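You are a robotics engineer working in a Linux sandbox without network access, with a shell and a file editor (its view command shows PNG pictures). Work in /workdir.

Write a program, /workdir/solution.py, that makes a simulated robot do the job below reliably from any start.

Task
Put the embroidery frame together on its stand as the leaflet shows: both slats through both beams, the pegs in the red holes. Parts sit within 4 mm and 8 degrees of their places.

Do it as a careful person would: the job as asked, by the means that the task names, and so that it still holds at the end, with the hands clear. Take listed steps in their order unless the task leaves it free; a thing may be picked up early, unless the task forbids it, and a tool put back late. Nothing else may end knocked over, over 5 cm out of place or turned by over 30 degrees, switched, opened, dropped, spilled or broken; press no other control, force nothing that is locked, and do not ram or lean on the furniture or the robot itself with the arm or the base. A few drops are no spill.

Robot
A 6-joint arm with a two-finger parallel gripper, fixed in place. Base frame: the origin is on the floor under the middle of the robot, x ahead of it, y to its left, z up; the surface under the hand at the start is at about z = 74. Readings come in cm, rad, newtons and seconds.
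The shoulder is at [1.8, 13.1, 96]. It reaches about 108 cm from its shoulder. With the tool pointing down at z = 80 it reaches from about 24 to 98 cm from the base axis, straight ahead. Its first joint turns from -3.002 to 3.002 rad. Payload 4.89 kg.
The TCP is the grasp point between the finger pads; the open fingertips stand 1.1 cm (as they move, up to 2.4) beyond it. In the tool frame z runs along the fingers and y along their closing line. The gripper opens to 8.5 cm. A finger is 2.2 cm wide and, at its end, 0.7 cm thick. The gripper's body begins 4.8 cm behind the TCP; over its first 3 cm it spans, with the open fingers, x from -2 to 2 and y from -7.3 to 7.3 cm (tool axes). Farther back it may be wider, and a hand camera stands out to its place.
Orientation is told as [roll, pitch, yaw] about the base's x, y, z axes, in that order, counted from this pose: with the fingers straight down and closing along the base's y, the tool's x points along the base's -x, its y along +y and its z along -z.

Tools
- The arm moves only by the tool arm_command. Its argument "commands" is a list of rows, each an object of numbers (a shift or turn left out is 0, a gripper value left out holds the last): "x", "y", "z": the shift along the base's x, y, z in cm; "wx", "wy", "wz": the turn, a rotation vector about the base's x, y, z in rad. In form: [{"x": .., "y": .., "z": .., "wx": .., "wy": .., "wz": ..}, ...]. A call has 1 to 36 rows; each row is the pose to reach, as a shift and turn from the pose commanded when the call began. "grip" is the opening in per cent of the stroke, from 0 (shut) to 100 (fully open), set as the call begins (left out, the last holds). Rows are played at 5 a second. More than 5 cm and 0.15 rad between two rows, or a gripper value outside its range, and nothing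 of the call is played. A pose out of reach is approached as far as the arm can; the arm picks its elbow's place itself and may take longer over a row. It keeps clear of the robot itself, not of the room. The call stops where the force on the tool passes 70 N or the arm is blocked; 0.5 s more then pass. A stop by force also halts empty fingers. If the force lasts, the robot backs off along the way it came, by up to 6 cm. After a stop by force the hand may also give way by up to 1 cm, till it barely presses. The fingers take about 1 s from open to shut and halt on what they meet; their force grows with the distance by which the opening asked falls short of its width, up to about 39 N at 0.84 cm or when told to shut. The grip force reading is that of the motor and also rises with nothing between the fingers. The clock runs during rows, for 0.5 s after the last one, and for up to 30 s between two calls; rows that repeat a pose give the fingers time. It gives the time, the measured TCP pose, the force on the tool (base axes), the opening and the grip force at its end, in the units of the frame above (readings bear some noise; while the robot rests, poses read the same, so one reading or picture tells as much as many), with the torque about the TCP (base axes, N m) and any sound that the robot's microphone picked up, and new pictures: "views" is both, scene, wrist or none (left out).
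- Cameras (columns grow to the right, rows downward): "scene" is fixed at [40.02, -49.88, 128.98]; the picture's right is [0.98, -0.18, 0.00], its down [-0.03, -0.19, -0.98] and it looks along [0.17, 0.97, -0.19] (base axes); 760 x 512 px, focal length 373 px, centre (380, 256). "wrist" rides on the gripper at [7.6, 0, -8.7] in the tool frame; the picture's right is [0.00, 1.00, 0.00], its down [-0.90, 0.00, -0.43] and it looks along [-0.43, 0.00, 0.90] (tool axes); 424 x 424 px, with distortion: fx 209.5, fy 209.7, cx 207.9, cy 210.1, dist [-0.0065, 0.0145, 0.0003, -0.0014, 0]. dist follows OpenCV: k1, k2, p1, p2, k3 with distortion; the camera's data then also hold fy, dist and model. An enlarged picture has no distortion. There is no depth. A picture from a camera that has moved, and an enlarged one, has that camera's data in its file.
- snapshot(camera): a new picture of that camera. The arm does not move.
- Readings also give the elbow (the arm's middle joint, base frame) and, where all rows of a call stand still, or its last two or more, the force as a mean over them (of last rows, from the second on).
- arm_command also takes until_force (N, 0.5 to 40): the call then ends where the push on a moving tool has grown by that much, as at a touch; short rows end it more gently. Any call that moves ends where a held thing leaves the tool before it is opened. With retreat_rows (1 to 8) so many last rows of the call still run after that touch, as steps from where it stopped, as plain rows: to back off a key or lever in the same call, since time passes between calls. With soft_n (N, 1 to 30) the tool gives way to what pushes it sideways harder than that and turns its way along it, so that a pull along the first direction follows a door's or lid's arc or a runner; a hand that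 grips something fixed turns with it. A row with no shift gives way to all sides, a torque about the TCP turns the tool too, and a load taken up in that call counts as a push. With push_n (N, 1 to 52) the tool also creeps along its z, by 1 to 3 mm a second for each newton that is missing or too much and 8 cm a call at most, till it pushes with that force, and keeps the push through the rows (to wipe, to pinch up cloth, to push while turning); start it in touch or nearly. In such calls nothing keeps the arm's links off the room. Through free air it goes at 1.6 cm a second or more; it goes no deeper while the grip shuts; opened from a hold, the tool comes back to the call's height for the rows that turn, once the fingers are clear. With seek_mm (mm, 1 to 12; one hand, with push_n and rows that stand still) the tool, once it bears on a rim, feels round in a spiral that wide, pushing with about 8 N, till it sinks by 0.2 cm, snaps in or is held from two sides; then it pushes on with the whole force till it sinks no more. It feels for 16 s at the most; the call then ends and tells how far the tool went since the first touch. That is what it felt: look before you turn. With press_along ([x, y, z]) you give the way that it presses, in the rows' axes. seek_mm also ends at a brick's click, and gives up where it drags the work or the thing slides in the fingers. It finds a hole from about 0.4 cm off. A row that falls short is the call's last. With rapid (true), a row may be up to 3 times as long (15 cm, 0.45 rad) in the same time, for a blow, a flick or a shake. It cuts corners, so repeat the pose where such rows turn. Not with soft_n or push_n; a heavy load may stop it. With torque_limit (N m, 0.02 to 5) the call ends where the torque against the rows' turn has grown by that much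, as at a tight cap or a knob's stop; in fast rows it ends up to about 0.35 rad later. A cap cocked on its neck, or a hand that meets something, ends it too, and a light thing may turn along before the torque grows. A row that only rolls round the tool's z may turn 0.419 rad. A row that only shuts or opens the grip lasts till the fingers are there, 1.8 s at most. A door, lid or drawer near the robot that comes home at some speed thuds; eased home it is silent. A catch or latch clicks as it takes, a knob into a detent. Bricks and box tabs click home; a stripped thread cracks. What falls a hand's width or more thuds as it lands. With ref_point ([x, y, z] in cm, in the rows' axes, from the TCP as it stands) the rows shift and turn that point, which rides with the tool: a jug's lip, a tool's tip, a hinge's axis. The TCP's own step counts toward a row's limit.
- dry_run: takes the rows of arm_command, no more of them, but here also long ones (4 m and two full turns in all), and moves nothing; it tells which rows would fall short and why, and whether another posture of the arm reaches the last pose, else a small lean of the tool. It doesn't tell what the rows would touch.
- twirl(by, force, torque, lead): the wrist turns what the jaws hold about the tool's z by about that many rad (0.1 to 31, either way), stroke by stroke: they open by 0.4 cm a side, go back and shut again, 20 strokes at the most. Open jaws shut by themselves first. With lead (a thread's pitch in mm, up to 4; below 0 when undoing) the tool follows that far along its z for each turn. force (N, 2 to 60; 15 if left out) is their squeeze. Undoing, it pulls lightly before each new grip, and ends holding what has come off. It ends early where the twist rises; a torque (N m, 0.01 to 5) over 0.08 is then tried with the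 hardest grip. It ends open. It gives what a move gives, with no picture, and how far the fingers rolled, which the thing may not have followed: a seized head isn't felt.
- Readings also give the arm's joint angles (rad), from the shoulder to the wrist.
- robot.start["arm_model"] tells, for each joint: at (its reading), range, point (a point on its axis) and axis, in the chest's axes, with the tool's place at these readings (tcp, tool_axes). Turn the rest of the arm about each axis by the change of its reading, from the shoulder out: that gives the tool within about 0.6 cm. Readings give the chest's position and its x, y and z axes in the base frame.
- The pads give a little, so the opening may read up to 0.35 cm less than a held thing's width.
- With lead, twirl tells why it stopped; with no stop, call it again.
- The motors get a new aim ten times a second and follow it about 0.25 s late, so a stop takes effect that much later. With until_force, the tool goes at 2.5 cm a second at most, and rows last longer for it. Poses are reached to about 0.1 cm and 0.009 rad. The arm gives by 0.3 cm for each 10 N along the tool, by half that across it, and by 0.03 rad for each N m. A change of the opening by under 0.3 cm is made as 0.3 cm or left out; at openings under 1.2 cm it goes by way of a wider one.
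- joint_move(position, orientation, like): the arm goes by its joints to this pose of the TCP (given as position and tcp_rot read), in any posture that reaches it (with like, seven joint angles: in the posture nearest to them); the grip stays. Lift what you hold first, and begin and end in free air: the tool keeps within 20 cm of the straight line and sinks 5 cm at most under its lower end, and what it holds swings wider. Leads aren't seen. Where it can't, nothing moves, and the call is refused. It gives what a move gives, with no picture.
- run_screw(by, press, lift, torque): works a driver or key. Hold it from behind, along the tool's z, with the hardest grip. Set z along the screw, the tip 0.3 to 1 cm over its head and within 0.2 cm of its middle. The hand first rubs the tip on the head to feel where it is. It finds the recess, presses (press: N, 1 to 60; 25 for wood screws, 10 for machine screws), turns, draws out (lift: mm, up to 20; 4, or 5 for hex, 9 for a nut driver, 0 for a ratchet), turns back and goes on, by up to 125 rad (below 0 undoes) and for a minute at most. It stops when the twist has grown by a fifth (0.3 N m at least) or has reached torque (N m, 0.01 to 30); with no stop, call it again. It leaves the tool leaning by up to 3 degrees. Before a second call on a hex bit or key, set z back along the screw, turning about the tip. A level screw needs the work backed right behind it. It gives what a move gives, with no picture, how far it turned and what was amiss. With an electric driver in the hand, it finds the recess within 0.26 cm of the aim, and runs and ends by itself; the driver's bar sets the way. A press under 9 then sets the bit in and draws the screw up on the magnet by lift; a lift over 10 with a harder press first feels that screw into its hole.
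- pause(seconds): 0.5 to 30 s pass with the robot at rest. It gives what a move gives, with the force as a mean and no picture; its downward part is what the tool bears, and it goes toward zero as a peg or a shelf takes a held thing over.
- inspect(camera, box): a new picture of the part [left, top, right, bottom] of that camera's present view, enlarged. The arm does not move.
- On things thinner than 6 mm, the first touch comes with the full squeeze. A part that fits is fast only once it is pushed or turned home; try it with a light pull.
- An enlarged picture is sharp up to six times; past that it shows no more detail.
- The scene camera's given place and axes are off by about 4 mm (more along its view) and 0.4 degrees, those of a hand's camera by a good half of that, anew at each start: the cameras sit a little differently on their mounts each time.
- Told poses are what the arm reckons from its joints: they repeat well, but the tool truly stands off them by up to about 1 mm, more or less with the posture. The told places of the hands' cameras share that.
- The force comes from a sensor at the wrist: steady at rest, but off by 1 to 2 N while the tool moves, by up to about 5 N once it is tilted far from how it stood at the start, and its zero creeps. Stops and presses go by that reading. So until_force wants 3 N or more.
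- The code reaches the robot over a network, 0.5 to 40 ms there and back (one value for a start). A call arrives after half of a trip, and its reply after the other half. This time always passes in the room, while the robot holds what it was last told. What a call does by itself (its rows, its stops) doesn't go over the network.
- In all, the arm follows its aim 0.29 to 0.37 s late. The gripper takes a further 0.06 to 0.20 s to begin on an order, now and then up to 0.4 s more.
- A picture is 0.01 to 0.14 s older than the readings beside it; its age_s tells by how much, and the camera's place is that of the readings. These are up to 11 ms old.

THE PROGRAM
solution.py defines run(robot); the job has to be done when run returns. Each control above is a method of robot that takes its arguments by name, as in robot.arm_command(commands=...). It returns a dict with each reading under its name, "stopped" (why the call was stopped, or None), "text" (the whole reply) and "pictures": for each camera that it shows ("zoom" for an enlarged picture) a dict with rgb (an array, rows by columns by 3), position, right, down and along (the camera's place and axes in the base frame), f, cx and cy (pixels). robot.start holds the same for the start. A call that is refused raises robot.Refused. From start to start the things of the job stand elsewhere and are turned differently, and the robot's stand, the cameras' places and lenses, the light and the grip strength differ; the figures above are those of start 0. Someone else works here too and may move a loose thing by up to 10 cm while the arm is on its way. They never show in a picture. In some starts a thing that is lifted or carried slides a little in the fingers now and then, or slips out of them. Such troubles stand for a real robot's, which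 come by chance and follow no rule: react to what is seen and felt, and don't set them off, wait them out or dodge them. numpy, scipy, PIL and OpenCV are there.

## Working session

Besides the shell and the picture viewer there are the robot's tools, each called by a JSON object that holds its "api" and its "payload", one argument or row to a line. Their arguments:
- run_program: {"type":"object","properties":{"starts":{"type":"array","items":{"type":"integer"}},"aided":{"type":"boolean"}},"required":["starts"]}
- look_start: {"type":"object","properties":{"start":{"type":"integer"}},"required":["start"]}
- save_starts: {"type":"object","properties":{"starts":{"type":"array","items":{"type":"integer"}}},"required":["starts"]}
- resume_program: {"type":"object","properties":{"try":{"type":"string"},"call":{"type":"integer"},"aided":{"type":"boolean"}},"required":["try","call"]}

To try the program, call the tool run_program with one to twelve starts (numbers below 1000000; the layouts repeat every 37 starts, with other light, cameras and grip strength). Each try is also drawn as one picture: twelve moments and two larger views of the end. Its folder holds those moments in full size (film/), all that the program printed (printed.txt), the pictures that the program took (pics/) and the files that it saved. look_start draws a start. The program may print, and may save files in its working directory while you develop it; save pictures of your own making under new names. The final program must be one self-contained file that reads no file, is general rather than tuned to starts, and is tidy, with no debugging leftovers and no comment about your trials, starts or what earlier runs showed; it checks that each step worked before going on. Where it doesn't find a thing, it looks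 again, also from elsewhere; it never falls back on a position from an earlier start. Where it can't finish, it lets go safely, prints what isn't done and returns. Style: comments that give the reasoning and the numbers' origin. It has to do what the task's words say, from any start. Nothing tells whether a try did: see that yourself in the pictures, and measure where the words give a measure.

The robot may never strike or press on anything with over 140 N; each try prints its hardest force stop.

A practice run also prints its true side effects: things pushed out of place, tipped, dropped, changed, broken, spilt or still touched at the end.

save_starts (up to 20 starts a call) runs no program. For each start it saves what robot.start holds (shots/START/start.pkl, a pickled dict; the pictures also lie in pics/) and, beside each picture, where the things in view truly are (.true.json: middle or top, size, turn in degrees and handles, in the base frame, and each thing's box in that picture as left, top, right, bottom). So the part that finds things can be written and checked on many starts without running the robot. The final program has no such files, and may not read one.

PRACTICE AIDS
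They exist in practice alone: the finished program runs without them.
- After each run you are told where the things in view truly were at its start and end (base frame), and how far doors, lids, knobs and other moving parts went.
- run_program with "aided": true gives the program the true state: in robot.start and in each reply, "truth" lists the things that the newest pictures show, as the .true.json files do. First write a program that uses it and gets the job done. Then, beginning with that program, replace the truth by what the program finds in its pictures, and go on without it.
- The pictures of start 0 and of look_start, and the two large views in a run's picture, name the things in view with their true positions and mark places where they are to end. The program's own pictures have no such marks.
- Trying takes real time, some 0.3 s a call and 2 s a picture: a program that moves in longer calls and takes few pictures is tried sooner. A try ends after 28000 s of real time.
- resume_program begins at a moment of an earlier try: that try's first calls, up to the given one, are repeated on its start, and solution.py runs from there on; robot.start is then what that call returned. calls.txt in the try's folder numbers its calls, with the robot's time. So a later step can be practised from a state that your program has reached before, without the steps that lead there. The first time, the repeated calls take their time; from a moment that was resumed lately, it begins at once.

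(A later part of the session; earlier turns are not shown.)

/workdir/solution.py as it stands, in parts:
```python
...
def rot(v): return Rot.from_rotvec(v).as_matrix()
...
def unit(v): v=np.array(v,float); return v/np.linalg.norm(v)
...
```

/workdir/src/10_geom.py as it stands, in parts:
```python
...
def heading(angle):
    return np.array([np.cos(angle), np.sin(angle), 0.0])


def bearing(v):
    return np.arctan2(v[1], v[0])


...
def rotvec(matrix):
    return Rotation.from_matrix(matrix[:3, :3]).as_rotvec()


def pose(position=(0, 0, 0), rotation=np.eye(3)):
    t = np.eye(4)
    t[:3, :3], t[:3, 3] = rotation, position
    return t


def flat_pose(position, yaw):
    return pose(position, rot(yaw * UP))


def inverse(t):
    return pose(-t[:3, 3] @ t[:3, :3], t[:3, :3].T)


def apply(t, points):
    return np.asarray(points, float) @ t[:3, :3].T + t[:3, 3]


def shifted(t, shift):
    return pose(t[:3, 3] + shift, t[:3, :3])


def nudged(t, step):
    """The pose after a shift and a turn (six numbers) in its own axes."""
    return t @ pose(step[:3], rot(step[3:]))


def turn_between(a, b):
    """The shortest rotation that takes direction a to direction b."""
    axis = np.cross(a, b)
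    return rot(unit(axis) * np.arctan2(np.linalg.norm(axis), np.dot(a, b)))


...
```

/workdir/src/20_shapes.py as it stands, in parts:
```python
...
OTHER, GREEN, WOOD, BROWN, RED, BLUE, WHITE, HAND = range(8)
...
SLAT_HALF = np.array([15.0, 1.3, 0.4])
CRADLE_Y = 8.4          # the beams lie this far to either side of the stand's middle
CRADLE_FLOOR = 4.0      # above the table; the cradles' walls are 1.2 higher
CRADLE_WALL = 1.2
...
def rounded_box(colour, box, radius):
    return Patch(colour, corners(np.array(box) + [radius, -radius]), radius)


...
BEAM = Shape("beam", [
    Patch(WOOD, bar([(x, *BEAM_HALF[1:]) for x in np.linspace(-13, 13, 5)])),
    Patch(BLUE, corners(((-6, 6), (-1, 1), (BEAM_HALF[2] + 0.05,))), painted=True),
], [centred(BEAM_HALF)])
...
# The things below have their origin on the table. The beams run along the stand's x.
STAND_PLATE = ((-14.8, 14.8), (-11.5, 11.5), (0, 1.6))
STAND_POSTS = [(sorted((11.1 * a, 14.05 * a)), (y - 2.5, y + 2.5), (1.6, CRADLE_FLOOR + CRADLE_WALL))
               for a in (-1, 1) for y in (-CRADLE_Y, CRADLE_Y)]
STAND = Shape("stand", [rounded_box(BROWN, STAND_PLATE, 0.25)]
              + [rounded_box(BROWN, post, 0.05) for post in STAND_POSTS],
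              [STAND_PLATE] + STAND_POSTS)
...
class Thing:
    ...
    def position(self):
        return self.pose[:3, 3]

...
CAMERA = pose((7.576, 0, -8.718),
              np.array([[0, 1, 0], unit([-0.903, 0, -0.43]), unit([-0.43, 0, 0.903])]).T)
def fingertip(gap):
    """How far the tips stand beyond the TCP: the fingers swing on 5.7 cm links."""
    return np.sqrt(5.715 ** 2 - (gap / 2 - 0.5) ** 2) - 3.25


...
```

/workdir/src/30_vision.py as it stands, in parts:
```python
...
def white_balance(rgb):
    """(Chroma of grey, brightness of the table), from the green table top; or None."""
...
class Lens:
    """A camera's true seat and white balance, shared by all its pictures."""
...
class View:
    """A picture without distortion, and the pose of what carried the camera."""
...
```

```bash
cd /workdir && cat my/lg.py my/sheet.py my/lay.py my/dims.py my/t1.py my/e2.py; cat start0/pics/000_wrist.json; ls runs/006_start6 runs/006_start6/film; cat shots/0/pics/*scene.true.json | head -80
```

```text
import pickle,glob,cv2,numpy as np,sys
def load(run): return pickle.load(open(glob.glob(f'/workdir/runs/{run}*')[0]+'/log.pkl','rb'))
def pic(r): return list(r['pictures'].values())[0]
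def show(ims,names,cols=3,out='/workdir/my/s.png',gain=1):
    H=max(i.shape[0] for i in ims);W=max(i.shape[1] for i in ims); rows=(len(ims)+cols-1)//cols
    m=np.zeros((rows*H,cols*W,3),np.uint8)
    for k,(i,f) in enumerate(zip(ims,names)):
        i=np.clip(i*float(gain),0,255).astype(np.uint8); cv2.putText(i,str(f),(3,14),0,0.5,(255,255,0),1)
        m[k//cols*H:k//cols*H+i.shape[0],k%cols*W:k%cols*W+i.shape[1]]=i
    cv2.imwrite(out,m[...,::-1])
if __name__=='__main__':
    L=load(sys.argv[1]); names=sys.argv[3:]
    sel=[(n,r) for n,r in L if any(n.startswith(x) for x in names)]
    show([pic(r)['rgb'] for n,r in sel],[n for n,r in sel],int(sys.argv[2]))
import sys,cv2,numpy as np,glob
def sheet(files,out,cols=3,size=None):
    ims=[cv2.imread(f) for f in files]
    if size: ims=[cv2.resize(i,None,fx=size/i.shape[0],fy=size/i.shape[0],interpolation=cv2.INTER_CUBIC if size>i.shape[0] else cv2.INTER_AREA) for i in ims]
    H=max(i.shape[0] for i in ims);W=max(i.shape[1] for i in ims)
    rows=(len(ims)+cols-1)//cols
    m=np.zeros((rows*H,cols*W,3),np.uint8)
    for k,(i,f) in enumerate(zip(ims,files)):
        i=i.copy(); cv2.putText(i,f.split('/')[-1][:-4],(3,14),0,0.45,(0,255,255),1)
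        m[k//cols*H:k//cols*H+i.shape[0],k%cols*W:k%cols*W+i.shape[1]]=i
    cv2.imwrite(out,m)
if __name__=='__main__':
    run=glob.glob(f'/workdir/runs/{sys.argv[1]}*')[0]
    fs=[]
    for n in sys.argv[4:]:
        if '-' in n:
            a,b=n.split('-')
            for k in range(int(a),int(b)+1): fs+=sorted(glob.glob(f'{run}/pics/{k:03d}_*.png'))
        else: fs+=sorted(glob.glob(f'{run}/pics/{int(n):03d}_*.png'))
    sheet(fs,'/workdir/my/s.png',int(sys.argv[2]),int(sys.argv[3]) or None)
import pickle,numpy as np,json,cv2
L={}
for s in range(37):
    d=pickle.load(open(f'shots/{s}/start.pkl','rb'))
    th=json.load(open(f'shots/{s}/pics/000_scene.true.json'))['things']
    for t in json.load(open(f'shots/{s}/pics/000_wrist.true.json'))['things']:
        if not any(t['centre']==u['centre'] for u in th): th.append(t)
    L[s]=(d,th)
if __name__=='__main__':
    ims=[]
    for s,(d,th) in L.items():
        m=d['arm_model']; P=np.array(m['point']); A=np.array(m['axis']); n=A[1]; u=np.cross(n,[0,0,1])
        r=lambda t:np.hypot(t['centre'][0]-6,t['centre'][1])
        f=lambda nm:' '.join('%3.0f'%r(t) for t in th if t['name']==nm)
        pl=lambda p:np.array([(p-P[0])@u,p[2]])
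        print(s,P[0],'%.2f %.2f'%(np.linalg.norm(pl(P[3])-pl(P[1])),np.linalg.norm(pl(P[4])-pl(P[3]))),d['position'],np.round(d['tcp_rot'],2),np.round(d['joint angles'],1),'| st',f('frame stand'),'b',f('frame beam'),'s',f('frame slat'),'p',f('frame peg'),set(t['foot_top_z'][0] for t in th),set(t['tilt'] for t in th))
        im=np.full((260,420,3),255,np.uint8); c,sn=np.cos(np.pi/4),np.sin(np.pi/4)
        def px(p): 
            a=c*p[0]-sn*p[1]; b=sn*p[0]+c*p[1]
            return (int(210+a*3),int(260-(b-35)*3))
        cv2.circle(im,px([6,0]),int(92.5*3),(200,200,200))
        for t in th:
            y=np.radians(t['yaw']); ex=np.array([np.cos(y),np.sin(y)]); ey=np.array([-ex[1],ex[0]]); sx,sy=t['size'][:2]
            if t['name']=='frame peg': sx=4.6
            q=[px(np.array(t['centre'][:2])+a*sx/2*ex+b*sy/2*ey) for a,b in((1,1),(1,-1),(-1,-1),(-1,1))]
            col={'frame peg':(0,0,255),'frame beam':(255,0,0),'frame slat':(0,150,200)}.get(t['name'],(0,50,90))
            cv2.polylines(im,[np.array(q)],True,col)
        cv2.putText(im,str(s),(5,20),0,0.7,(0,0,0)); cv2.rectangle(im,(0,0),(419,259),(0,0,0)); ims.append(im)
    ims+=[ims[0]*0]*3
    cv2.imwrite('my/l1.png',np.vstack([np.hstack(ims[i:i+4]) for i in range(0,20,4)]))
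    cv2.imwrite('my/l2.png',np.vstack([np.hstack(ims[i:i+4]) for i in range(20,40,4)]))
from dev import *
def dimfit(mk,d0,names,T,views,lens=None,extra=(),reaches=(0.3,0.15,0.1,0.06),slack=(1,1,1,.05,.05,.1)):
    d=np.array(d0,float); th=Thing(mk(d),T)
    for reach in reaches:
        fit([th],views,slack,(reach,))
        rows=[];rhs=[]
        for v in views:
            e=Edges(v,th,reach)
            if not len(e.own): continue
            off,bt,bc=e.misfit(); cols=[]
            base=outline_samples(v,th); uv=v.project(apply(th.pose,e.own))
            for k in range(len(d)):
                d2=d.copy(); d2[k]+=0.02; s2=outline_samples(v,Thing(mk(d2),th.pose))
                j=np.argmin(np.linalg.norm(uv[:,None]-s2[1],axis=2)+20*np.linalg.norm(e.normal[:,None]-s2[2],axis=2),1)
                i=np.argmin(np.linalg.norm(uv[:,None]-base[1],axis=2)+20*np.linalg.norm(e.normal[:,None]-base[2],axis=2),1)
                cols.append(np.clip(((s2[1][j]-base[1][i])*e.normal).sum(1)/0.02,-1.5*e.scale,1.5*e.scale))
            w=1/np.sqrt(1+(off/max(0.7,0.2*reach*e.scale))**2)
            rows.append(np.c_[np.array(cols).T,np.ones(len(off)),bt,bc]*w[:,None]); rhs.append(-off*w)
        A=np.vstack(rows); n=len(d); pr=np.r_[[1/0.2]*n,1,1/np.array(slack),[1/0.1]*3+[1/0.002]*3 if lens else [1e5]*6]
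        x=np.linalg.lstsq(np.vstack([A,np.diag(pr)]),np.r_[np.concatenate(rhs),np.zeros(len(pr))],rcond=None)[0]
        d+=x[:n]; th=Thing(mk(d),nudged(th.pose,x[n+1:n+7]))
        if lens: lens.seat=nudged(lens.seat,x[-6:])
        sd=np.sqrt(np.diag(np.linalg.inv(A.T@A+np.diag(pr**2))))
        print(reach,dict(zip(names,np.round(d,3).tolist())),'bias',round(x[n],2),desc(th.pose),np.round(np.std(np.concatenate(rhs)),2), np.round((inverse(CAMERA)@lens.seat)[:3,3],2) if lens else '')
    print('sd',np.round(sd[:n],3))
    return th
if __name__=='__main__':
    LL=dict(load('006')); lens=Lens(nudged(CAMERA,[-0.02,0.27,-0.2,0.0002,-0.0013,0.0016]))
    V={n:mkview(r,lens) for n,r in LL.items() if not n.startswith('sg')}
    def mk(d):
        pl=((-14.8,14.8),(-11.5,11.5),(0,d[0]))
        posts=[(sorted((d[1]*a,d[2]*a)),(y-2.55,y+2.55),(1.6,d[4])) for a in(-1,1) for y in(-d[3],d[3])]
        return Shape('s',[rounded_box(BROWN,pl,d[5])]+[rounded_box(BROWN,p,0.05) for p in posts],[pl])
    vs=[v for n,v in V.items() if n[:2] in('cr','st')]
    th=dimfit(mk,[1.8,11.2,14.05,8.45,5.2,0.25],'plate in out y top r'.split(),flat_pose([51.11,35.03,74],np.radians(44.56)),vs,lens)
    ns=['stand2','stand3','cr0_11','cr1_-1-1','cr2_1-1','cr2_-11','cr1_11','cr2_-1-1']
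    show([draw(V[n],[th]) for n in ns],ns,4)
from dev import *
import time
LL=dict(load('006')); lens=Lens(CAMERA.copy())
V={n:mkview(r,lens) for n,r in LL.items() if not n.startswith('sg')}
sl=[Thing(SLAT,flat_pose(p,np.radians(-56))) for p in ([69.6,9.7,76.3],[76.3,14.1,76.3])]
t=time.time(); print(fit(sl,[V[f'cal{k}'] for k in range(9)],[1,1,.3,.02,.02,.1],lens=lens),time.time()-t); d=inverse(CAMERA)@lens.seat; print(d[:3,3],rotvec(d)); 
for s in sl: print(desc(s.pose))
for k in range(9):
    s=Thing(SLAT,sl[0].pose); q=fit([s],[V[f'cal{k}']],[1,1,.3,.02,.02,.1]); print(k,round(q,2),desc(s.pose))
st=Thing(STAND,flat_pose([51.2,35,74],np.radians(45)))
for k in range(4):
    s=Thing(STAND,st.pose); q=fit([s],[V[f'stand{k}']],[1,1,.3,.02,.02,.1]); print('stand',k,round(q,2),desc(s.pose))
    if k<3:
        q=fit([s],[v for n,v in V.items() if n.startswith(f'cr{k}')],[1,1,.3,.02,.02,.1]); print('   cr',k,round(q,2),desc(s.pose))
st.pose=s.pose
b=Thing(BEAM,flat_pose([40,66.2,75.55],np.radians(46))); print(fit([b],[V['slotA'],V['beamside']],[1,1,.3,.02,.02,.1]),desc(b.pose))
ns=['cal0','cal5','stand0','stand1','cr0_11','cr1_-1-1','slotA','g35']
show([draw(V[n],sl+[st,b]) for n in ns]+[draw(V[n],[],lab=True) for n in ('cal5','stand1','cr1_-1-1','slotA')],ns+list('abcd'),4)
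def run(robot):
    a=A(robot); D=np.radians
    print(ik(a.p,a.R),a.r['joint angles'])
    s=np.array([72.9,11.9,76.7]); y=D(34)
    for k,(d,sp,dist) in enumerate([([0,0,-1],0,28),([0,0,-1],-1.57,28),([0,0,-1],1.57,28),([0,0,-1],2.7,28),([.6,0,-1],0,28),([0.1,.6,-1],1.5,28),([0.1,-.6,-1],-1.5,28),([0.4,0,-1],2.6,28),([0.3,0,-1],0,45)]):
        if a.viewd(s,d,sp+0.15,dist):
            print(np.round(ik(*a.meas())[0],3),a.r['joint angles']); a.zoom(s,dist/15,f'cal{k}')
    # settling and small corrections
    p=np.array([60,20,100.]); R=toolR(0.5); a.go(p,R,hold=0)
    for i in range(3):
        a.r=robot.pause(seconds=0.5); print(a.meas()[0]-p,np.round(rv(a.meas()[1]@R.T),4),a.r['contact_force'],a.r['torque'])
    for i in range(4):
        pm,Rm=a.meas(); a.go(a.p+p-pm,R@Rm.T@a.R,hold=1,quiet=True); print('corr',a.meas()[0]-p,np.round(rv(a.meas()[1]@R.T),4))
    for i in range(6): a.go(a.p+[0.03,0,0],Rz(0.001)@a.R)
    for i in range(6): a.go(a.p-[0.03,0,0],Rz(-0.001)@a.R)
    # slat tip from the side
    s1=np.array([69.6,9.7,76.3]); e=hv(D(-56)); n=hv(D(34))
    a.go([50,5,100]); a.viewd(s1+14*e,n*1.0-Z*0.45,D(34),24); a.zoom(s1+14*e,6,'tipside')
    a.go([55,5,100]); a.viewd(s1+12.5*e,-Z,D(34),26); a.zoom(s1+12.5*e,6,'tiptop')
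    st=np.array([51.2,35,76.6]); ex=hv(D(-45)); ey=hv(D(45))
    for k,(d,sp) in enumerate([([0,0,-1],45),(ey*.6-Z,45),(ex*.6-Z,-45),(-ex*.6-Z,135)]):
        a.viewd(st,d,D(sp),38); a.zoom(st,1.9,f'stand{k}')
        if k<3:
          for sx in (-1,1):
            for sy in (-1,1): a.zoom(st+sx*8.5*ex+sy*12.5*ey+[0,0,2],6,f'cr{k}_{sx}{sy}')
    b=np.array([40,66.2,75.6]); ex=hv(D(-44)); ey=hv(D(46))
    a.viewd(b,-Z,D(46),32); a.zoom(b,2.1,'beamtop')
    a.viewd(b-8.5*ey,ex-Z*.5,D(-44),24); a.zoom(b-8.5*ey-1.5*ex,6,'slotA');a.zoom(b-1.5*ex,1.3,'beamside')
    pg=np.array([23.9,76.4,74.7]); a.go([25,65,100]); a.viewd(pg,-Z,D(60),24); a.zoom(pg,6,'peg')
    a.go([50,10,100],toolR(0))
    for g in (100,50,35,16,0):
        a.go(a.p,grip=g,hold=6); a.zoom(a.p,1,f'g{g}'); a.scene(a.p+[0,0,4],6,f'sg{g}')
    a.save()
{"position": [44.45, 28.83, 114.48], "right": [0.0011, 1.0, -0.0004], "down": [0.9029, -0.0008, 0.4298], "along": [0.4298, -0.0009, -0.9029], "f": 209.5, "cx": 207.9, "cy": 210.1, "fy": 209.7, "dist": [-0.0065, 0.0145, 0.0003, -0.0014, 0], "model": "radial", "age_s": 0.041}runs/006_start6:
calls.txt
film
film.png
log.pkl
pics
printed.txt
solution.py

runs/006_start6/film:
00_0s.png
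01_13s.png
02_18s.png
03_31s.png
04_46s.png
05_57s.png
06_62s.png
07_75s.png
08_86s.png
09_100s.png
10_106s.png
11_118s.png
{"time_s": 0.0, "things": [{"name": "frame stand", "centre": [61.1, 47.5, 76.6], "size": [23.0, 29.6, 5.2], "yaw": -47.0, "tilt": 0, "foot_top_z": [74.0, 79.2], "box": [331, 339, 455, 418]}, {"name": "frame beam", "centre": [47.1, 59.8, 75.6], "size": [3.0, 26.0, 3.2], "yaw": -45.0, "tilt": 0, "foot_top_z": [74.0, 77.2], "box": [311, 340, 372, 383]}, {"name": "frame beam", "centre": [22.3, 63.5, 75.6], "size": [3.0, 26.0, 3.2], "yaw": -125.0, "tilt": 0, "foot_top_z": [74.0, 77.2], "box": [230, 346, 301, 376]}, {"name": "frame slat", "centre": [78.5, 24.4, 76.3], "size": [30.0, 2.6, 0.8], "yaw": -62.0, "tilt": 0, "foot_top_z": [75.9, 76.7], "box": [439, 386, 552, 452]}, {"name": "frame slat", "centre": [85.6, 28.1, 76.3], "size": [30.0, 2.6, 0.8], "yaw": -62.0, "tilt": 0, "foot_top_z": [75.9, 76.7], "box": [459, 377, 571, 436]}, {"name": "frame peg", "centre": [41.6, 67.7, 74.7], "size": [1.4, 1.4, 4.6], "yaw": -159.0, "tilt": 90, "foot_top_z": [74.0, 75.4], "box": [322, 348, 329, 356]}, {"name": "frame peg", "centre": [34.2, 53.2, 74.7], "size": [1.4, 1.4, 4.6], "yaw": -46.0, "tilt": 90, "foot_top_z": [74.0, 75.4], "box": [294, 372, 308, 381]}, {"name": "frame peg", "centre": [58.9, 79.4, 74.7], "size": [1.4, 1.4, 4.6], "yaw": 117.0, "tilt": 90, "foot_top_z": [74.0, 75.4], "box": [367, 333, 378, 338]}, {"name": "frame peg", "centre": [51.1, 58.6, 74.7], "size": [1.4, 1.4, 4.6], "yaw": 133.0, "tilt": 90, "foot_top_z": [74.0, 75.4], "box": [352, 359, 363, 366]}, {"name": "slat rest", "centre": [82.1, 26.3, 74.9], "size": [20.0, 15.0, 1.9], "yaw": -62.0, "tilt": 0, "foot_top_z": [74.0, 75.9], "box": [447, 386, 548, 452]}]}
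```

View /workdir/start0/pics/000_scene.png

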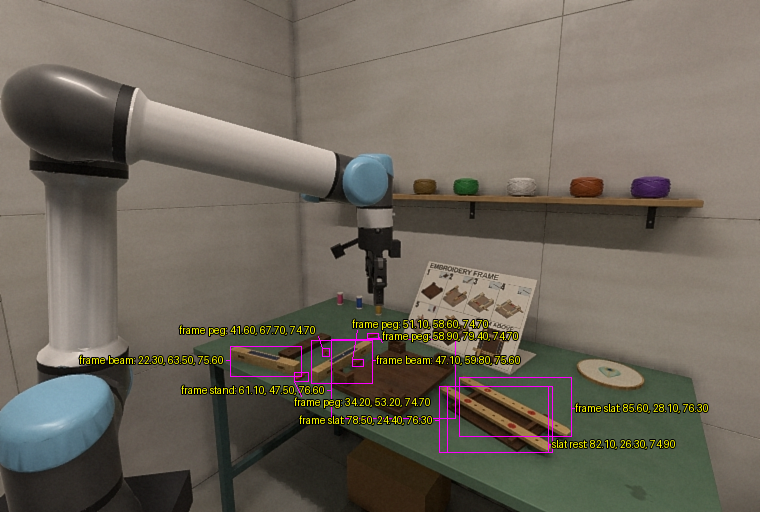

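View /workdir/start0/pics/000_wrist.png

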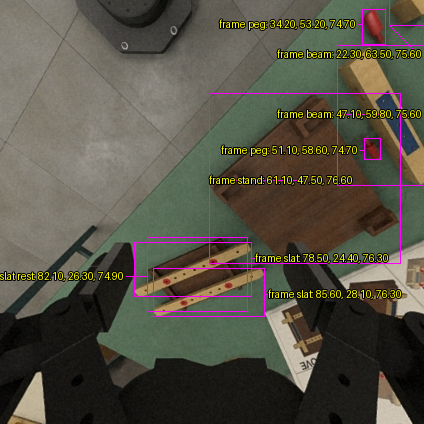

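View /workdir/my/l1.png

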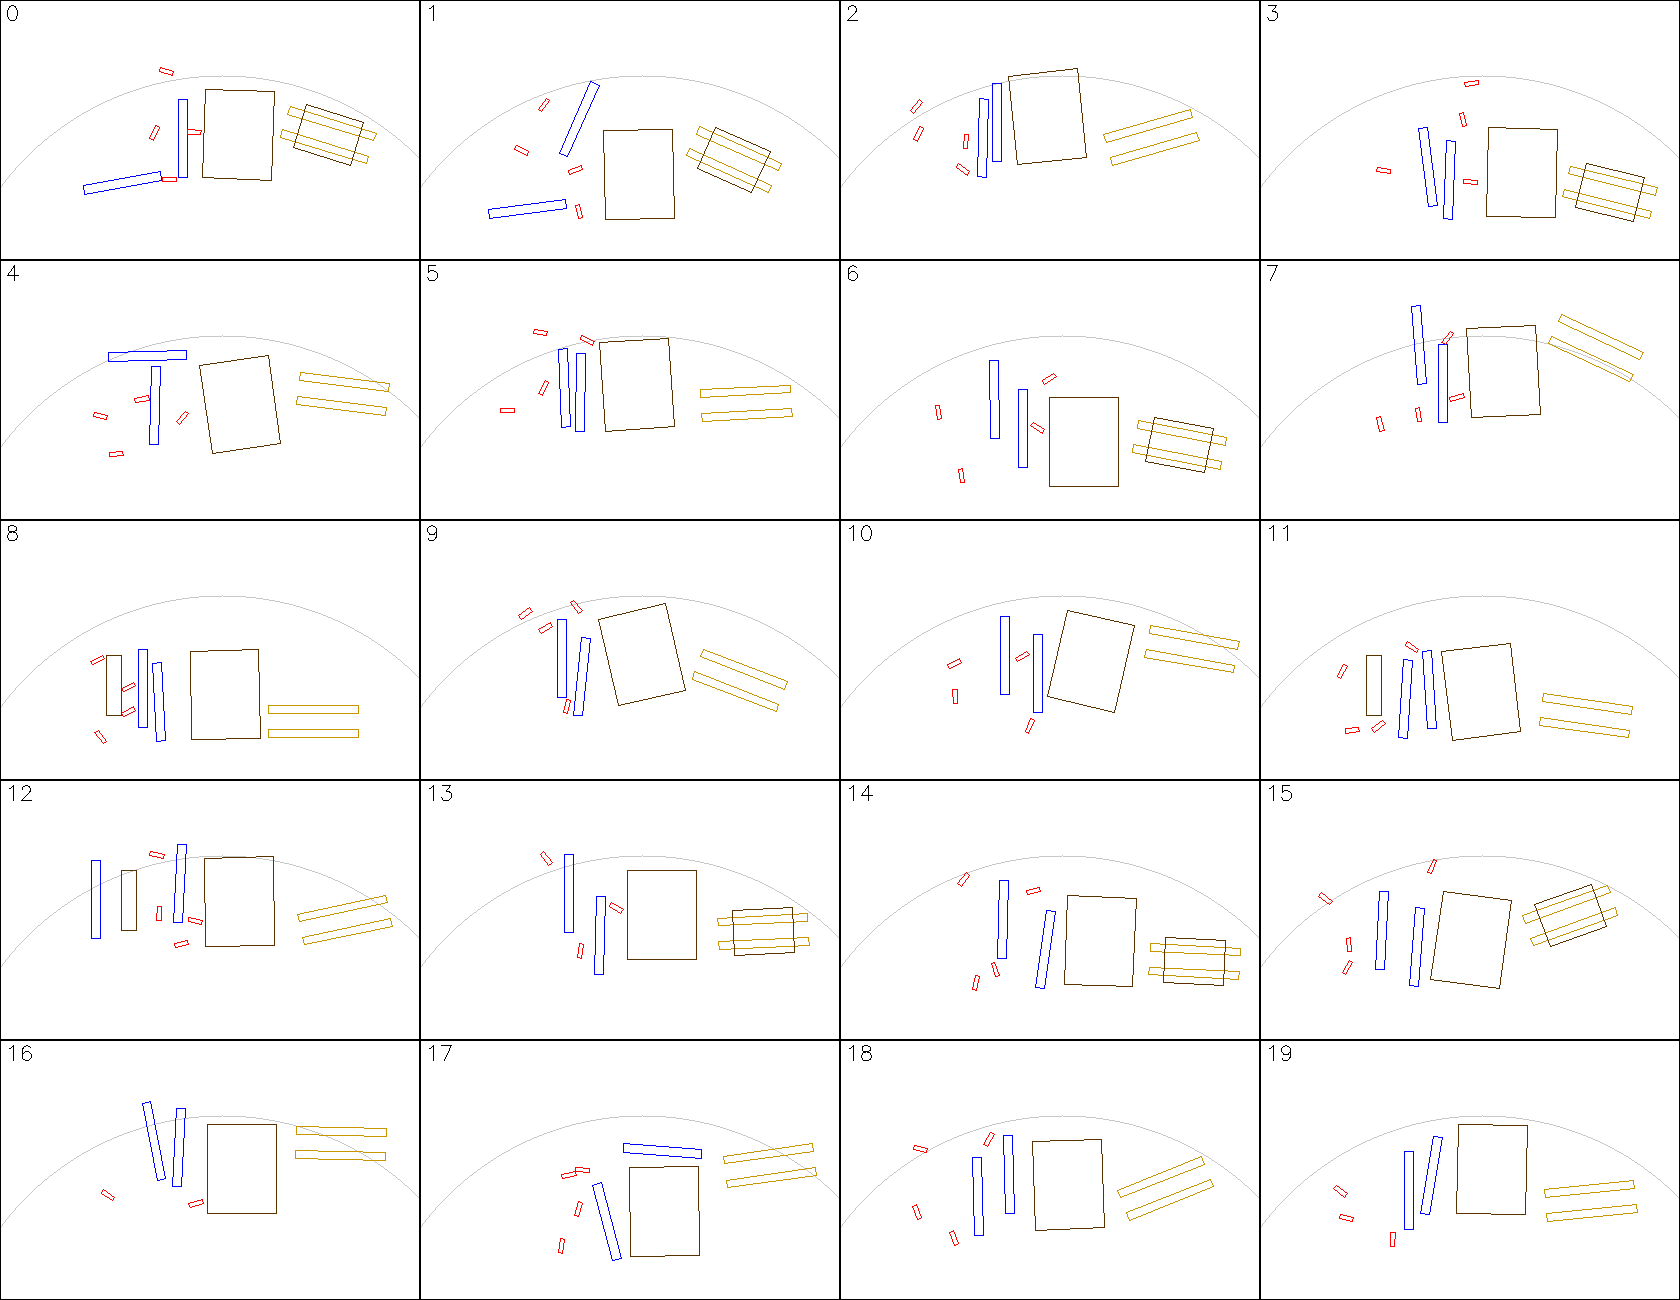

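```bash
cd /workdir && python3 - <<'E'
import re
s=open('src/20_shapes.py').read()
s=s.replace("CRADLE_Y = 8.4  ","CRADLE_Y = 8.45 ")
s=s.replace("STAND_PLATE = ((-14.8, 14.8), (-11.5, 11.5), (0, 1.6))","STAND_PLATE = ((-14.8, 14.8), (-11.5, 11.5), (0, 2.0))")
s=s.replace("(sorted((11.1 * a, 14.05 * a)), (y - 2.5, y + 2.5), (1.6, CRADLE_FLOOR + CRADLE_WALL))","(sorted((11.15 * a, 14.05 * a)), (y - 2.55, y + 2.55), (2.0, CRADLE_FLOOR + CRADLE_WALL))")
s=s.replace("rounded_box(BROWN, STAND_PLATE, 0.25)","rounded_box(BROWN, STAND_PLATE, 0.3)")
open('src/20_shapes.py','w').write(s)
E
cat > my/x0.py <<'E'
import pickle
DOWN = np.diag([-1.0, 1.0, -1.0])
def joints(tool):
    z = tool[:3, 2]; W = tool[:3, 3] - 24.2 * z - (6, 0, 96); r = np.hypot(*W[:2])
    q1 = bearing(W) - np.arcsin(13.4 / r); u = heading(q1); n = np.cross(UP, u)
    f = unit(z - (z @ n) * n); e = np.cross(f, n); P = W - 10 * e
    return np.arctan2(np.cross(-e, tool[:3, 0]) @ z, -e @ tool[:3, 0]), 81.7 - np.hypot(P @ u, P[2])
def toolR(yaw, pitch=0): return rot(yaw * UP) @ rot(pitch * EY) @ DOWN
def desc(T): return '%s yaw %.2f tilt %s'%(np.round(T[:3,3],3),np.degrees(bearing(T[:3,0])),np.round(np.degrees(T[2,:2]),2))
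def d6(T): return '%s %s'%(np.round(T[:3,3],3),np.round(np.degrees(rotvec(T)),2))
class X:
    def __init__(s, robot, seat):
        s.rb = robot; s.note(robot.start); s.aim = s.pose; s.lens = Lens(nudged(CAMERA, seat)); s.log = []
    def note(s, r):
        s.r = r; s.pose = pose(r['position'], Rotation.from_euler('xyz', r['tcp_rot']).as_matrix() @ DOWN); s.gap = r['finger_gap']
    def go(s, T, step=4.0, hold=1, tag='', **kw):
        if joints(T)[1] < 0.2: print('UNREACHABLE', desc(T)); raise SystemExit
        q0, q1 = joints(s.aim)[0], joints(T)[0]
        if abs(q1 - q0) > 2.5:
            s.go(pose((s.aim[:3, 3] + T[:3, 3]) / 2, s.aim[:3, :3] @ rot((q1 - q0) / 2 * UP)), hold=0)
        d = T[:3, 3] - s.aim[:3, 3]; w = rotvec(T[:3, :3] @ s.aim[:3, :3].T)
        n = min(36, max(1, int(np.ceil(max(np.linalg.norm(d) / step, np.linalg.norm(w) / 0.13)))))
        rows = [dict(zip(('x', 'y', 'z', 'wx', 'wy', 'wz'), map(float, np.r_[d, w] * (i + 1) / n))) for i in range(n)]
        rows += [rows[-1]] * min(hold, 36 - n)
        s.note(s.rb.arm_command(commands=rows, **kw)); r = s.r
        print('go', tag, np.round(s.pose[:3, 3], 2), 'err', np.round(s.pose[:3, 3] - T[:3, 3], 2), np.round(rotvec(s.pose[:3, :3] @ T[:3, :3].T), 4), r['stopped'], 'F', r['contact_force'], 'T', r['torque'], r['finger_gap'], r['finger_force'])
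        if r['stopped'] or 'out of reach' in r['text']: s.aim = s.pose; print(r['text'])
        else: s.aim = T
        return r
    def by(s, d, **kw): return s.go(shifted(s.aim, d), **kw)
    def grip(s, gap, hold=1): return s.go(s.aim, grip=100 * gap / 8.5, hold=hold, tag='grip')
    def eye(s, target, d, spin, dist):
        R = turn_between(-UP, unit(d)) @ toolR(spin, 0.4445)
        s.go(pose(np.array(target) - unit(d) * dist - R @ CAMERA[:3, 3], R))
    def look(s, target=None, half=None, name=''):
        if target is None: box = [0, 0, 424, 424]
        else:
            l = apply(inverse(s.pose @ s.lens.seat), target); h = np.clip(209.5 * half / l[2], 36, 212)
            u, v = np.clip(np.array([208, 210]) + 209.5 * l[:2] / l[2], h, 424 - h); box = [int(u - h), int(v - h), int(u + h), int(v + h)]
        r = s.rb.inspect(camera='wrist', box=box); r['arm'] = {k: v for k, v in s.r.items() if k not in ('pictures', 'truth')}
        s.log.append((name, r)); p = r['pictures']['zoom']
        if s.lens.balance is None: s.lens.balance = white_balance(p['rgb'])
        pickle.dump(s.log, open('log.pkl', 'wb'))
        return View(p, s.lens, s.pose, s.gap)
    def scene(s, target, z, name=''):
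        if not hasattr(s, 'sc'): s.sc = s.rb.start['pictures']['scene'] if 'scene' in s.rb.start.get('pictures', {}) else s.rb.snapshot(camera='scene')['pictures']['scene']
        c = s.sc; v = np.array(target) - c['position']; u = c['cx'] + c['f'] * (v @ c['right']) / (v @ c['along']); w = c['cy'] + c['f'] * (v @ c['down']) / (v @ c['along'])
        a, b = 380 / z, 256 / z; u = np.clip(u, a, 760 - a); w = np.clip(w, b, 512 - b)
        r = s.rb.inspect(camera='scene', box=[int(u - a), int(w - b), int(u + a), int(w + b)]); r['arm'] = {k: v for k, v in s.r.items() if k not in ('pictures', 'truth')}; s.log.append((name, r))
        pickle.dump(s.log, open('log.pkl', 'wb'))
REST_SLACK = [1, 1, .2, .005, .005, .1]
E
cat > my/e3.py <<'E'
def run(robot):
    a = X(robot, [-0.02, 0.27, -0.2, 0.0002, -0.0013, 0.0016]); D = np.radians
    # touch the table with closed fingers
    a.go(pose([45, 10, 90], toolR(0.3)), grip=0); a.go(pose([60, 20, 90], toolR(0.7)))
    st = Thing(STAND, flat_pose([51.11, 35.03, 74], D(44.56)))
    a.eye(st.position, -UP, D(45), 38); v1 = a.look(st.position, 19, 'stand'); print(fit([st], [v1], REST_SLACK), desc(st.pose))
    a.go(pose(st.position + [0, 0, 12], toolR(D(45)))); a.by([0, 0, -6]); a.by([0, 0, -4], until_force=4, step=0.2, tag='plate'); a.by([0, 0, 0], hold=3); a.by([0, 0, 0], hold=3); a.by([0,0,0.1]); a.by([0,0,0.1]); a.by([0,0,0.1]); a.by([0,0,0.1]); a.by([0, 0, 10], grip=100)
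    for t in robot.start['truth']: print(t)
    bs = [t for t in robot.start['truth'] if t['name'] == 'frame beam']
    bs.sort(key=lambda t: t['centre'][1]); done = []
    for t, side in zip(bs, (-1, 1)):
        b = Thing(BEAM, flat_pose(t['centre'], D(t['yaw'] + 90)))
        if b.axis @ st.axis < 0: b.pose = nudged(b.pose, [0, 0, 0, 0, 0, np.pi])
        a.eye(b.position, -UP, bearing(b.axis), 32); v = a.look(b.position, 15, 'beam'); print(fit([b], [v], REST_SLACK), desc(b.pose))
        G = pose([b.position[0], b.position[1], 75.3 + fingertip(3)], toolR(bearing(b.axis)))
        a.go(shifted(G, [0, 0, 6]), grip=60); v = a.look(name='pre'); print(fit([b], [v], REST_SLACK), desc(b.pose))
        G = pose([b.position[0], b.position[1], 75.3 + fingertip(3)], toolR(bearing(b.axis)))
        a.go(G, until_force=6); a.grip(0); v = a.look(name='gripped'); print(fit([b], [v], [.3, .3, .3, .03, .03, .03]), desc(b.pose))
        H = inverse(a.pose) @ b.pose; print('H', d6(H))
        a.by([0, 0, 12]); b.pose = a.pose @ H; v = a.look(name='lifted'); print(fit([b], [v], [.3, .3, .3, .03, .03, .03]), desc(b.pose)); H = inverse(a.pose) @ b.pose; print('H', d6(H))
        goal = st.pose @ pose([0, side * CRADLE_Y, CRADLE_FLOOR + 1.55]); T = goal @ inverse(H)
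        a.go(shifted(T, [0, 0, 8])); a.go(shifted(T, [0, 0, 1.8])); b.pose = a.pose @ H; v = a.look(name='over'); print(fit([b], [v], [.3, .3, .3, .03, .03, .03]), desc(b.pose)); H = inverse(a.pose) @ b.pose; print('H', d6(H))
        for k in range(13):
            a.by([0, 0, -0.2], until_force=4); print('   ', d6(inverse(goal) @ a.pose @ H))
            if a.r['stopped'] : break
        a.scene(goal[:3, 3], 4, 'sc')
        a.grip(4.5); a.by([0, 0, 10]); b.pose = goal
        a.eye(b.position, -UP, bearing(b.axis), 32); v = a.look(b.position, 16, 'placed'); print(fit([b], [v], [.3, .3, .3, .03, .03, .03]), d6(inverse(st.pose) @ b.pose))
    a.eye(st.position + 5 * UP, -UP + 0.8 * st.pose[:3, 1], bearing(st.pose[:3, 1]), 38); a.look(st.position + 4 * UP, 18, 'both')
E
cat src/[0-3]*.py my/x0.py my/e3.py > solution.py
```

```text
(no output)
```

{"api": "run_program", "payload": {
  "starts": [6],
  "aided": true
}}

```text
start 6: the program ran to its end; ended at 45 s after 35 calls; force stops 0; side effects: none; picture: runs/007_start6/film.png
truly, at the start (base frame, cm): frame stand middle [51.2, 35.0, 76.6], turned -45.0 degrees; frame beam middle [40.0, 52.8, 75.6], turned -45.0 degrees; frame beam middle [40.0, 66.2, 75.6], turned -44.0 degrees; frame slat middle [69.6, 9.7, 76.3], turned -56.0 degrees; frame slat middle [76.3, 14.1, 76.3], turned -56.0 degrees; frame peg middle [57.9, 58.2, 74.7], turned 170.0 degrees; frame peg middle [23.9, 76.4, 74.7], turned 51.0 degrees; frame peg middle [14.3, 56.0, 74.7], turned 53.0 degrees; frame peg middle [43.6, 49.3, 74.7], turned -78.0 degrees; slat rest middle [72.9, 11.9, 74.9], turned -56.0 degrees
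truly, at the end (base frame, cm): frame stand middle [51.2, 35.0, 76.6], turned -45.0 degrees; frame beam middle [57.0, 28.9, 80.2], turned -46.0 degrees; frame beam middle [40.0, 66.2, 75.6], turned -44.0 degrees; frame slat middle [69.6, 9.7, 76.3], turned -56.0 degrees; frame slat middle [76.3, 14.1, 76.3], turned -56.0 degrees; frame peg middle [57.9, 58.2, 74.7], turned 170.0 degrees; frame peg middle [23.9, 76.4, 74.7], turned 51.0 degrees; frame peg middle [14.3, 56.0, 74.7], turned 53.0 degrees; frame peg middle [43.6, 49.3, 74.7], turned -78.0 degrees; slat rest middle [72.9, 11.9, 74.9], turned -56.0 degrees; frame leaflet middle [80.5, 57.4, 87.3], turned -42.0 degrees
0042 -0.0014] None F [-0.8, 0.2, -2.4] T [-0.03, -0.12, 0.0] 3.01 39.9
0.9921875 [39.964 52.766 87.452] yaw 44.66 tilt [ 0.04 -0.3 ]
H [-0.105 -0.014  2.188] [ 5.0000e-02 -1.7981e+02 -3.0000e-01]
go  [56.88 28.86 89.72] err [-0.05 -0.03  0.01] [ 0.0043 -0.0004  0.0003] None F [-0.7, 0.0, -1.8] T [-0.01, -0.1, 0.01] 3.01 40.0
go  [56.82 28.88 83.49] err [-0.11 -0.01 -0.02] [ 0.005  -0.0011  0.0013] None F [-0.5, -0.2, -1.5] T [0.03, -0.07, 0.03] 3.01 39.7
0.984375 [56.904 28.958 81.314] yaw 44.70 tilt [0.12 0.04]
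H [-0.099 -0.015  2.177] [ 8.0000e-02 -1.7972e+02 -3.8000e-01]
go  [56.8  28.91 83.34] err [-0.13  0.02  0.03] [ 0.005  -0.0011  0.0013] None F [-0.2, -0.1, -1.2] T [0.01, -0.03, 0.02] 3.01 40.1
    [-0.078  0.111  1.644] [ 0.1  -0.16  0.06]
go  [56.81 28.9  83.09] err [-0.12  0.01 -0.02] [ 0.005  -0.0011  0.0013] None F [-0.3, -0.5, -2.1] T [0.06, -0.03, 0.03] 3.01 39.6
    [-0.078  0.098  1.394] [ 0.1  -0.16  0.06]
go  [56.83 28.88 82.93] err [-0.1  -0.01  0.02] [ 0.005  -0.0011  0.0013] None F [-0.3, -0.2, -1.7] T [0.02, -0.04, 0.03] 3.01 39.5
    [-0.077  0.069  1.234] [ 0.1  -0.16  0.06]
go  [56.83 28.87 82.74] err [-0.1  -0.02  0.03] [-0.0021  0.0018 -0.0017] stopped in row 2: the force on the tool changed by as much as was asked; the commanded pose now lies on the row's line, as far along as the tool got F [0.0, -1.5, -0.6] T [0.17, -0.03, 0.01] 3.01 39.8
clock: 39.9
position: [56.83, 28.87, 82.74]
tcp_rot: [0.002, 0.0, 0.778]
contact_force: [0.0, -1.5, -0.6]
torque: [0.17, -0.03, 0.01]
finger_gap: 3.01
finger_force: 39.8
joint angles: [0.284, 0.456, 0.0, 1.881, 2.335, 1.569, -0.494]
elbow: [23.81, 5.91, 134.21]
joints allow a turn about the tool's z of: [3.491, -2.443]
chest position: [-0.0, -0.01, 95.99]
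chest axes: [[1.0, 0.0, 0.0], [0.0, 1.0, 0.0], [0.0, 0.0, 1.0]]
stopped in row 2: the force on the tool changed by as much as was asked; the commanded pose now lies on the row's line, as far along as the tool got
    [-0.099  0.056  1.043] [-0.07  0.24 -0.12]
go grip [56.83 28.87 82.75] err [0.   0.   0.01] [0. 0. 0.] None F [-0.3, -1.0, 0.8] T [0.15, -0.03, 0.03] 4.53 0.1
go  [56.81 28.88 92.77] err [-0.02  0.01  0.03] [0. 0. 0.] None F [-0.6, 0.0, -0.1] T [0.0, -0.07, 0.0] 4.53 0.0
go  [ 59.22  31.19 100.44] err [0.   0.06 0.05] [ 0.0032 -0.0032 -0.0012] None F [-0.7, -0.5, -1.1] T [0.02, -0.01, -0.01] 4.53 0.1
0.9901477832512315 [-0.076 -8.387  6.028] [ 0.03  2.48 -0.48]
UNREACHABLE [42.147 68.423 96.471] yaw -134.00 tilt [24.64  0.  ]
```

```bash
cd /workdir && grep -v -E "^(clock|position|tcp_rot|contact_f|torque|finger_|joint|elbow|chest)" runs/007_start6/printed.txt | cut -c1-330 | head -50; python3 my/lg.py 007 3 ''
```

```text
go  [44.98 10.   89.99] err [-0.02  0.   -0.01] [0. 0. 0.] None F [-0.6, 0.6, 0.2] T [-0.08, -0.09, 0.01] 0.0 31.5
go  [59.97 20.04 90.  ] err [-0.03  0.04  0.  ] [ 0.0013 -0.0015  0.    ] None F [-0.8, -0.5, 0.1] T [0.05, -0.11, 0.0] 0.0 32.1
go  [ 53.28  37.21 100.85] err [-0.02 -0.01 -0.02] [-0.0015 -0.0036  0.0013] None F [-1.7, -1.4, -0.9] T [0.14, -0.16, -0.01] 0.0 32.1
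0.9885714285714285 [51.082 34.966 73.961] yaw 44.64 tilt [-0.04 -0.06]
go  [51.03 34.93 85.95] err [-0.05 -0.04 -0.01] [-0.0028  0.     -0.0014] None F [-0.8, -0.4, 0.2] T [0.06, -0.11, 0.01] 0.0 32.7
go  [51.1  34.95 79.93] err [ 0.02 -0.02 -0.03] [-0.0028  0.     -0.0014] None F [-0.2, -0.8, 0.4] T [0.11, -0.03, 0.01] 0.0 32.3
go plate [51.15 34.97 78.4 ] err [0.07 0.   2.44] [-0.0028  0.     -0.0014] stopped in row 10: the force on the tool changed by as much as was asked; the commanded pose now lies on the row's line, as far along as the tool got F [-0.2, -0.9, 0.5] T [0.13, 0.0, 0.02] 0.0 32.4
stopped in row 10: the force on the tool changed by as much as was asked; the commanded pose now lies on the row's line, as far along as the tool got
go  [51.15 34.97 78.4 ] err [0. 0. 0.] [ 0.0014 -0.0014 -0.    ] None F [-0.2, -0.9, 0.2] T [0.13, -0.02, 0.01] 0.0 32.5
go  [51.15 34.97 78.4 ] err [0. 0. 0.] [ 0.0014 -0.0014 -0.    ] None F [-0.1, -0.8, 0.5] T [0.12, -0.01, 0.01] 0.0 31.9
go  [51.14 34.96 78.52] err [-0.01 -0.01  0.02] [ 0.0014 -0.0014 -0.    ] None F [0.0, -0.6, 0.2] T [0.09, 0.01, 0.01] 0.0 32.9
go  [51.13 34.96 78.61] err [-0.02 -0.01  0.01] [ 0.0014 -0.0014 -0.    ] None F [-0.1, -0.5, -0.2] T [0.08, -0.01, 0.01] 0.0 31.6
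go  [51.14 34.98 78.7 ] err [-0.01  0.01  0.  ] [ 0.0014 -0.0014 -0.    ] None F [-0.2, -0.5, -0.5] T [0.07, -0.03, 0.01] 0.0 32.1
go  [51.12 34.96 78.81] err [-0.03 -0.01  0.01] [ 0.0014 -0.0014 -0.    ] None F [-0.1, -0.5, 0.0] T [0.08, -0.02, 0.0] 0.0 32.2
go  [51.07 34.98 88.77] err [-0.08  0.01 -0.03] [ 0.0071  0.0014 -0.    ] None F [-0.5, 0.3, -0.3] T [-0.04, -0.07, 0.0] 8.53 0.0
{'name': 'frame stand', 'centre': [51.2, 35.0, 76.6], 'size': [23.0, 29.6, 5.2], 'yaw': -45.0, 'tilt': 0, 'foot_top_z': [74.0, 79.2]}
{'name': 'frame beam', 'centre': [40.0, 52.8, 75.6], 'size': [3.0, 26.0, 3.2], 'yaw': -45.0, 'tilt': 0, 'foot_top_z': [74.0, 77.2]}
{'name': 'frame beam', 'centre': [40.0, 66.2, 75.6], 'size': [3.0, 26.0, 3.2], 'yaw': -44.0, 'tilt': 0, 'foot_top_z': [74.0, 77.2]}
{'name': 'frame slat', 'centre': [69.6, 9.7, 76.3], 'size': [30.0, 2.6, 0.8], 'yaw': -56.0, 'tilt': 0, 'foot_top_z': [75.9, 76.7]}
{'name': 'frame slat', 'centre': [76.3, 14.1, 76.3], 'size': [30.0, 2.6, 0.8], 'yaw': -56.0, 'tilt': 0, 'foot_top_z': [75.9, 76.7]}
{'name': 'frame peg', 'centre': [57.9, 58.2, 74.7], 'size': [1.4, 1.4, 4.6], 'yaw': 170.0, 'tilt': 90, 'foot_top_z': [74.0, 75.4]}
{'name': 'frame peg', 'centre': [23.9, 76.4, 74.7], 'size': [1.4, 1.4, 4.6], 'yaw': 51.0, 'tilt': 90, 'foot_top_z': [74.0, 75.4]}
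{'name': 'frame peg', 'centre': [14.3, 56.0, 74.7], 'size': [1.4, 1.4, 4.6], 'yaw': 53.0, 'tilt': 90, 'foot_top_z': [74.0, 75.4]}
{'name': 'frame peg', 'centre': [43.6, 49.3, 74.7], 'size': [1.4, 1.4, 4.6], 'yaw': -78.0, 'tilt': 90, 'foot_top_z': [74.0, 75.4]}
{'name': 'slat rest', 'centre': [72.9, 11.9, 74.9], 'size': [20.0, 15.0, 1.9], 'yaw': -56.0, 'tilt': 0, 'foot_top_z': [74.0, 75.9]}
go  [42.06 55.01 96.44] err [-0.13  0.02 -0.03] [ 0.0012 -0.0038  0.0005] None F [-0.5, -1.2, -0.7] T [0.14, -0.03, -0.04] 8.53 0.0
1.0 [39.935 52.741 75.407] yaw 44.73 tilt [-0.02 -0.01]
go  [39.86 52.72 83.71] err [-0.07 -0.02  0.03] [ 0.0014 -0.0042 -0.0007] None F [-0.1, 0.2, 0.5] T [-0.03, -0.02, 0.01] 5.12 0.0
0.9939393939393939 [39.969 52.727 75.461] yaw 44.77 tilt [ 0.   -0.01]
go  [39.86 52.71 77.66] err [-0.11 -0.02 -0.02] [ 0.0021 -0.005  -0.0014] None F [0.2, -0.2, 0.9] T [0.03, 0.02, 0.02] 5.12 0.1
go grip [39.85 52.71 77.67] err [-0.12 -0.02 -0.01] [ 0.0021 -0.005  -0.0014] None F [-0.1, -0.2, 1.0] T [0.06, -0.05, 0.01] 3.01 39.7
0.984375 [39.938 52.778 75.496] yaw 44.66 tilt [ 0.02 -0.14]
H [-0.1   -0.01   2.175] [ 4.0000e-02 -1.7974e+02 -5.0000e-02]
go  [39.87 52.7  89.64] err [-0.1  -0.03 -0.04] [ 0.0014 -0.0042 -0.0014] None F [-0.8, 0.2, -2.4] T [-0.03, -0.12, 0.0] 3.01 39.9
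0.9921875 [39.964 52.766 87.452] yaw 44.66 tilt [ 0.04 -0.3 ]
H [-0.105 -0.014  2.188] [ 5.0000e-02 -1.7981e+02 -3.0000e-01]
go  [56.88 28.86 89.72] err [-0.05 -0.03  0.01] [ 0.0043 -0.0004  0.0003] None F [-0.7, 0.0, -1.8] T [-0.01, -0.1, 0.01] 3.01 40.0
go  [56.82 28.88 83.49] err [-0.11 -0.01 -0.02] [ 0.005  -0.0011  0.0013] None F [-0.5, -0.2, -1.5] T [0.03, -0.07, 0.03] 3.01 39.7
0.984375 [56.904 28.958 81.314] yaw 44.70 tilt [0.12 0.04]
H [-0.099 -0.015  2.177] [ 8.0000e-02 -1.7972e+02 -3.8000e-01]
go  [56.8  28.91 83.34] err [-0.13  0.02  0.03] [ 0.005  -0.0011  0.0013] None F [-0.2, -0.1, -1.2] T [0.01, -0.03, 0.02] 3.01 40.1
    [-0.078  0.111  1.644] [ 0.1  -0.16  0.06]
go  [56.81 28.9  83.09] err [-0.12  0.01 -0.02] [ 0.005  -0.0011  0.0013] None F [-0.3, -0.5, -2.1] T [0.06, -0.03, 0.03] 3.01 39.6
    [-0.078  0.098  1.394] [ 0.1  -0.16  0.06]
go  [56.83 28.88 82.93] err [-0.1  -0.01  0.02] [ 0.005  -0.0011  0.0013] None F [-0.3, -0.2, -1.7] T [0.02, -0.04, 0.03] 3.01 39.5
    [-0.077  0.069  1.234] [ 0.1  -0.16  0.06]
go  [56.83 28.87 82.74] err [-0.1  -0.02  0.03] [-0.0021  0.0018 -0.0017] stopped in row 2: the force on the tool changed by as much as was asked; the commanded pose now lies on the row's line, as far along as the tool got F [0.0, -1.5, -0.6] T [0.17, -0.03, 0.01] 3.01 39.8
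stopped in row 2: the force on the tool changed by as much as was asked; the commanded pose now lies on the row's line, as far along as the tool got
    [-0.099  0.056  1.043] [-0.07  0.24 -0.12]
go grip [56.83 28.87 82.75] err [0.   0.   0.01] [0. 0. 0.] None F [-0.3, -1.0, 0.8] T [0.15, -0.03, 0.03] 4.53 0.1
```

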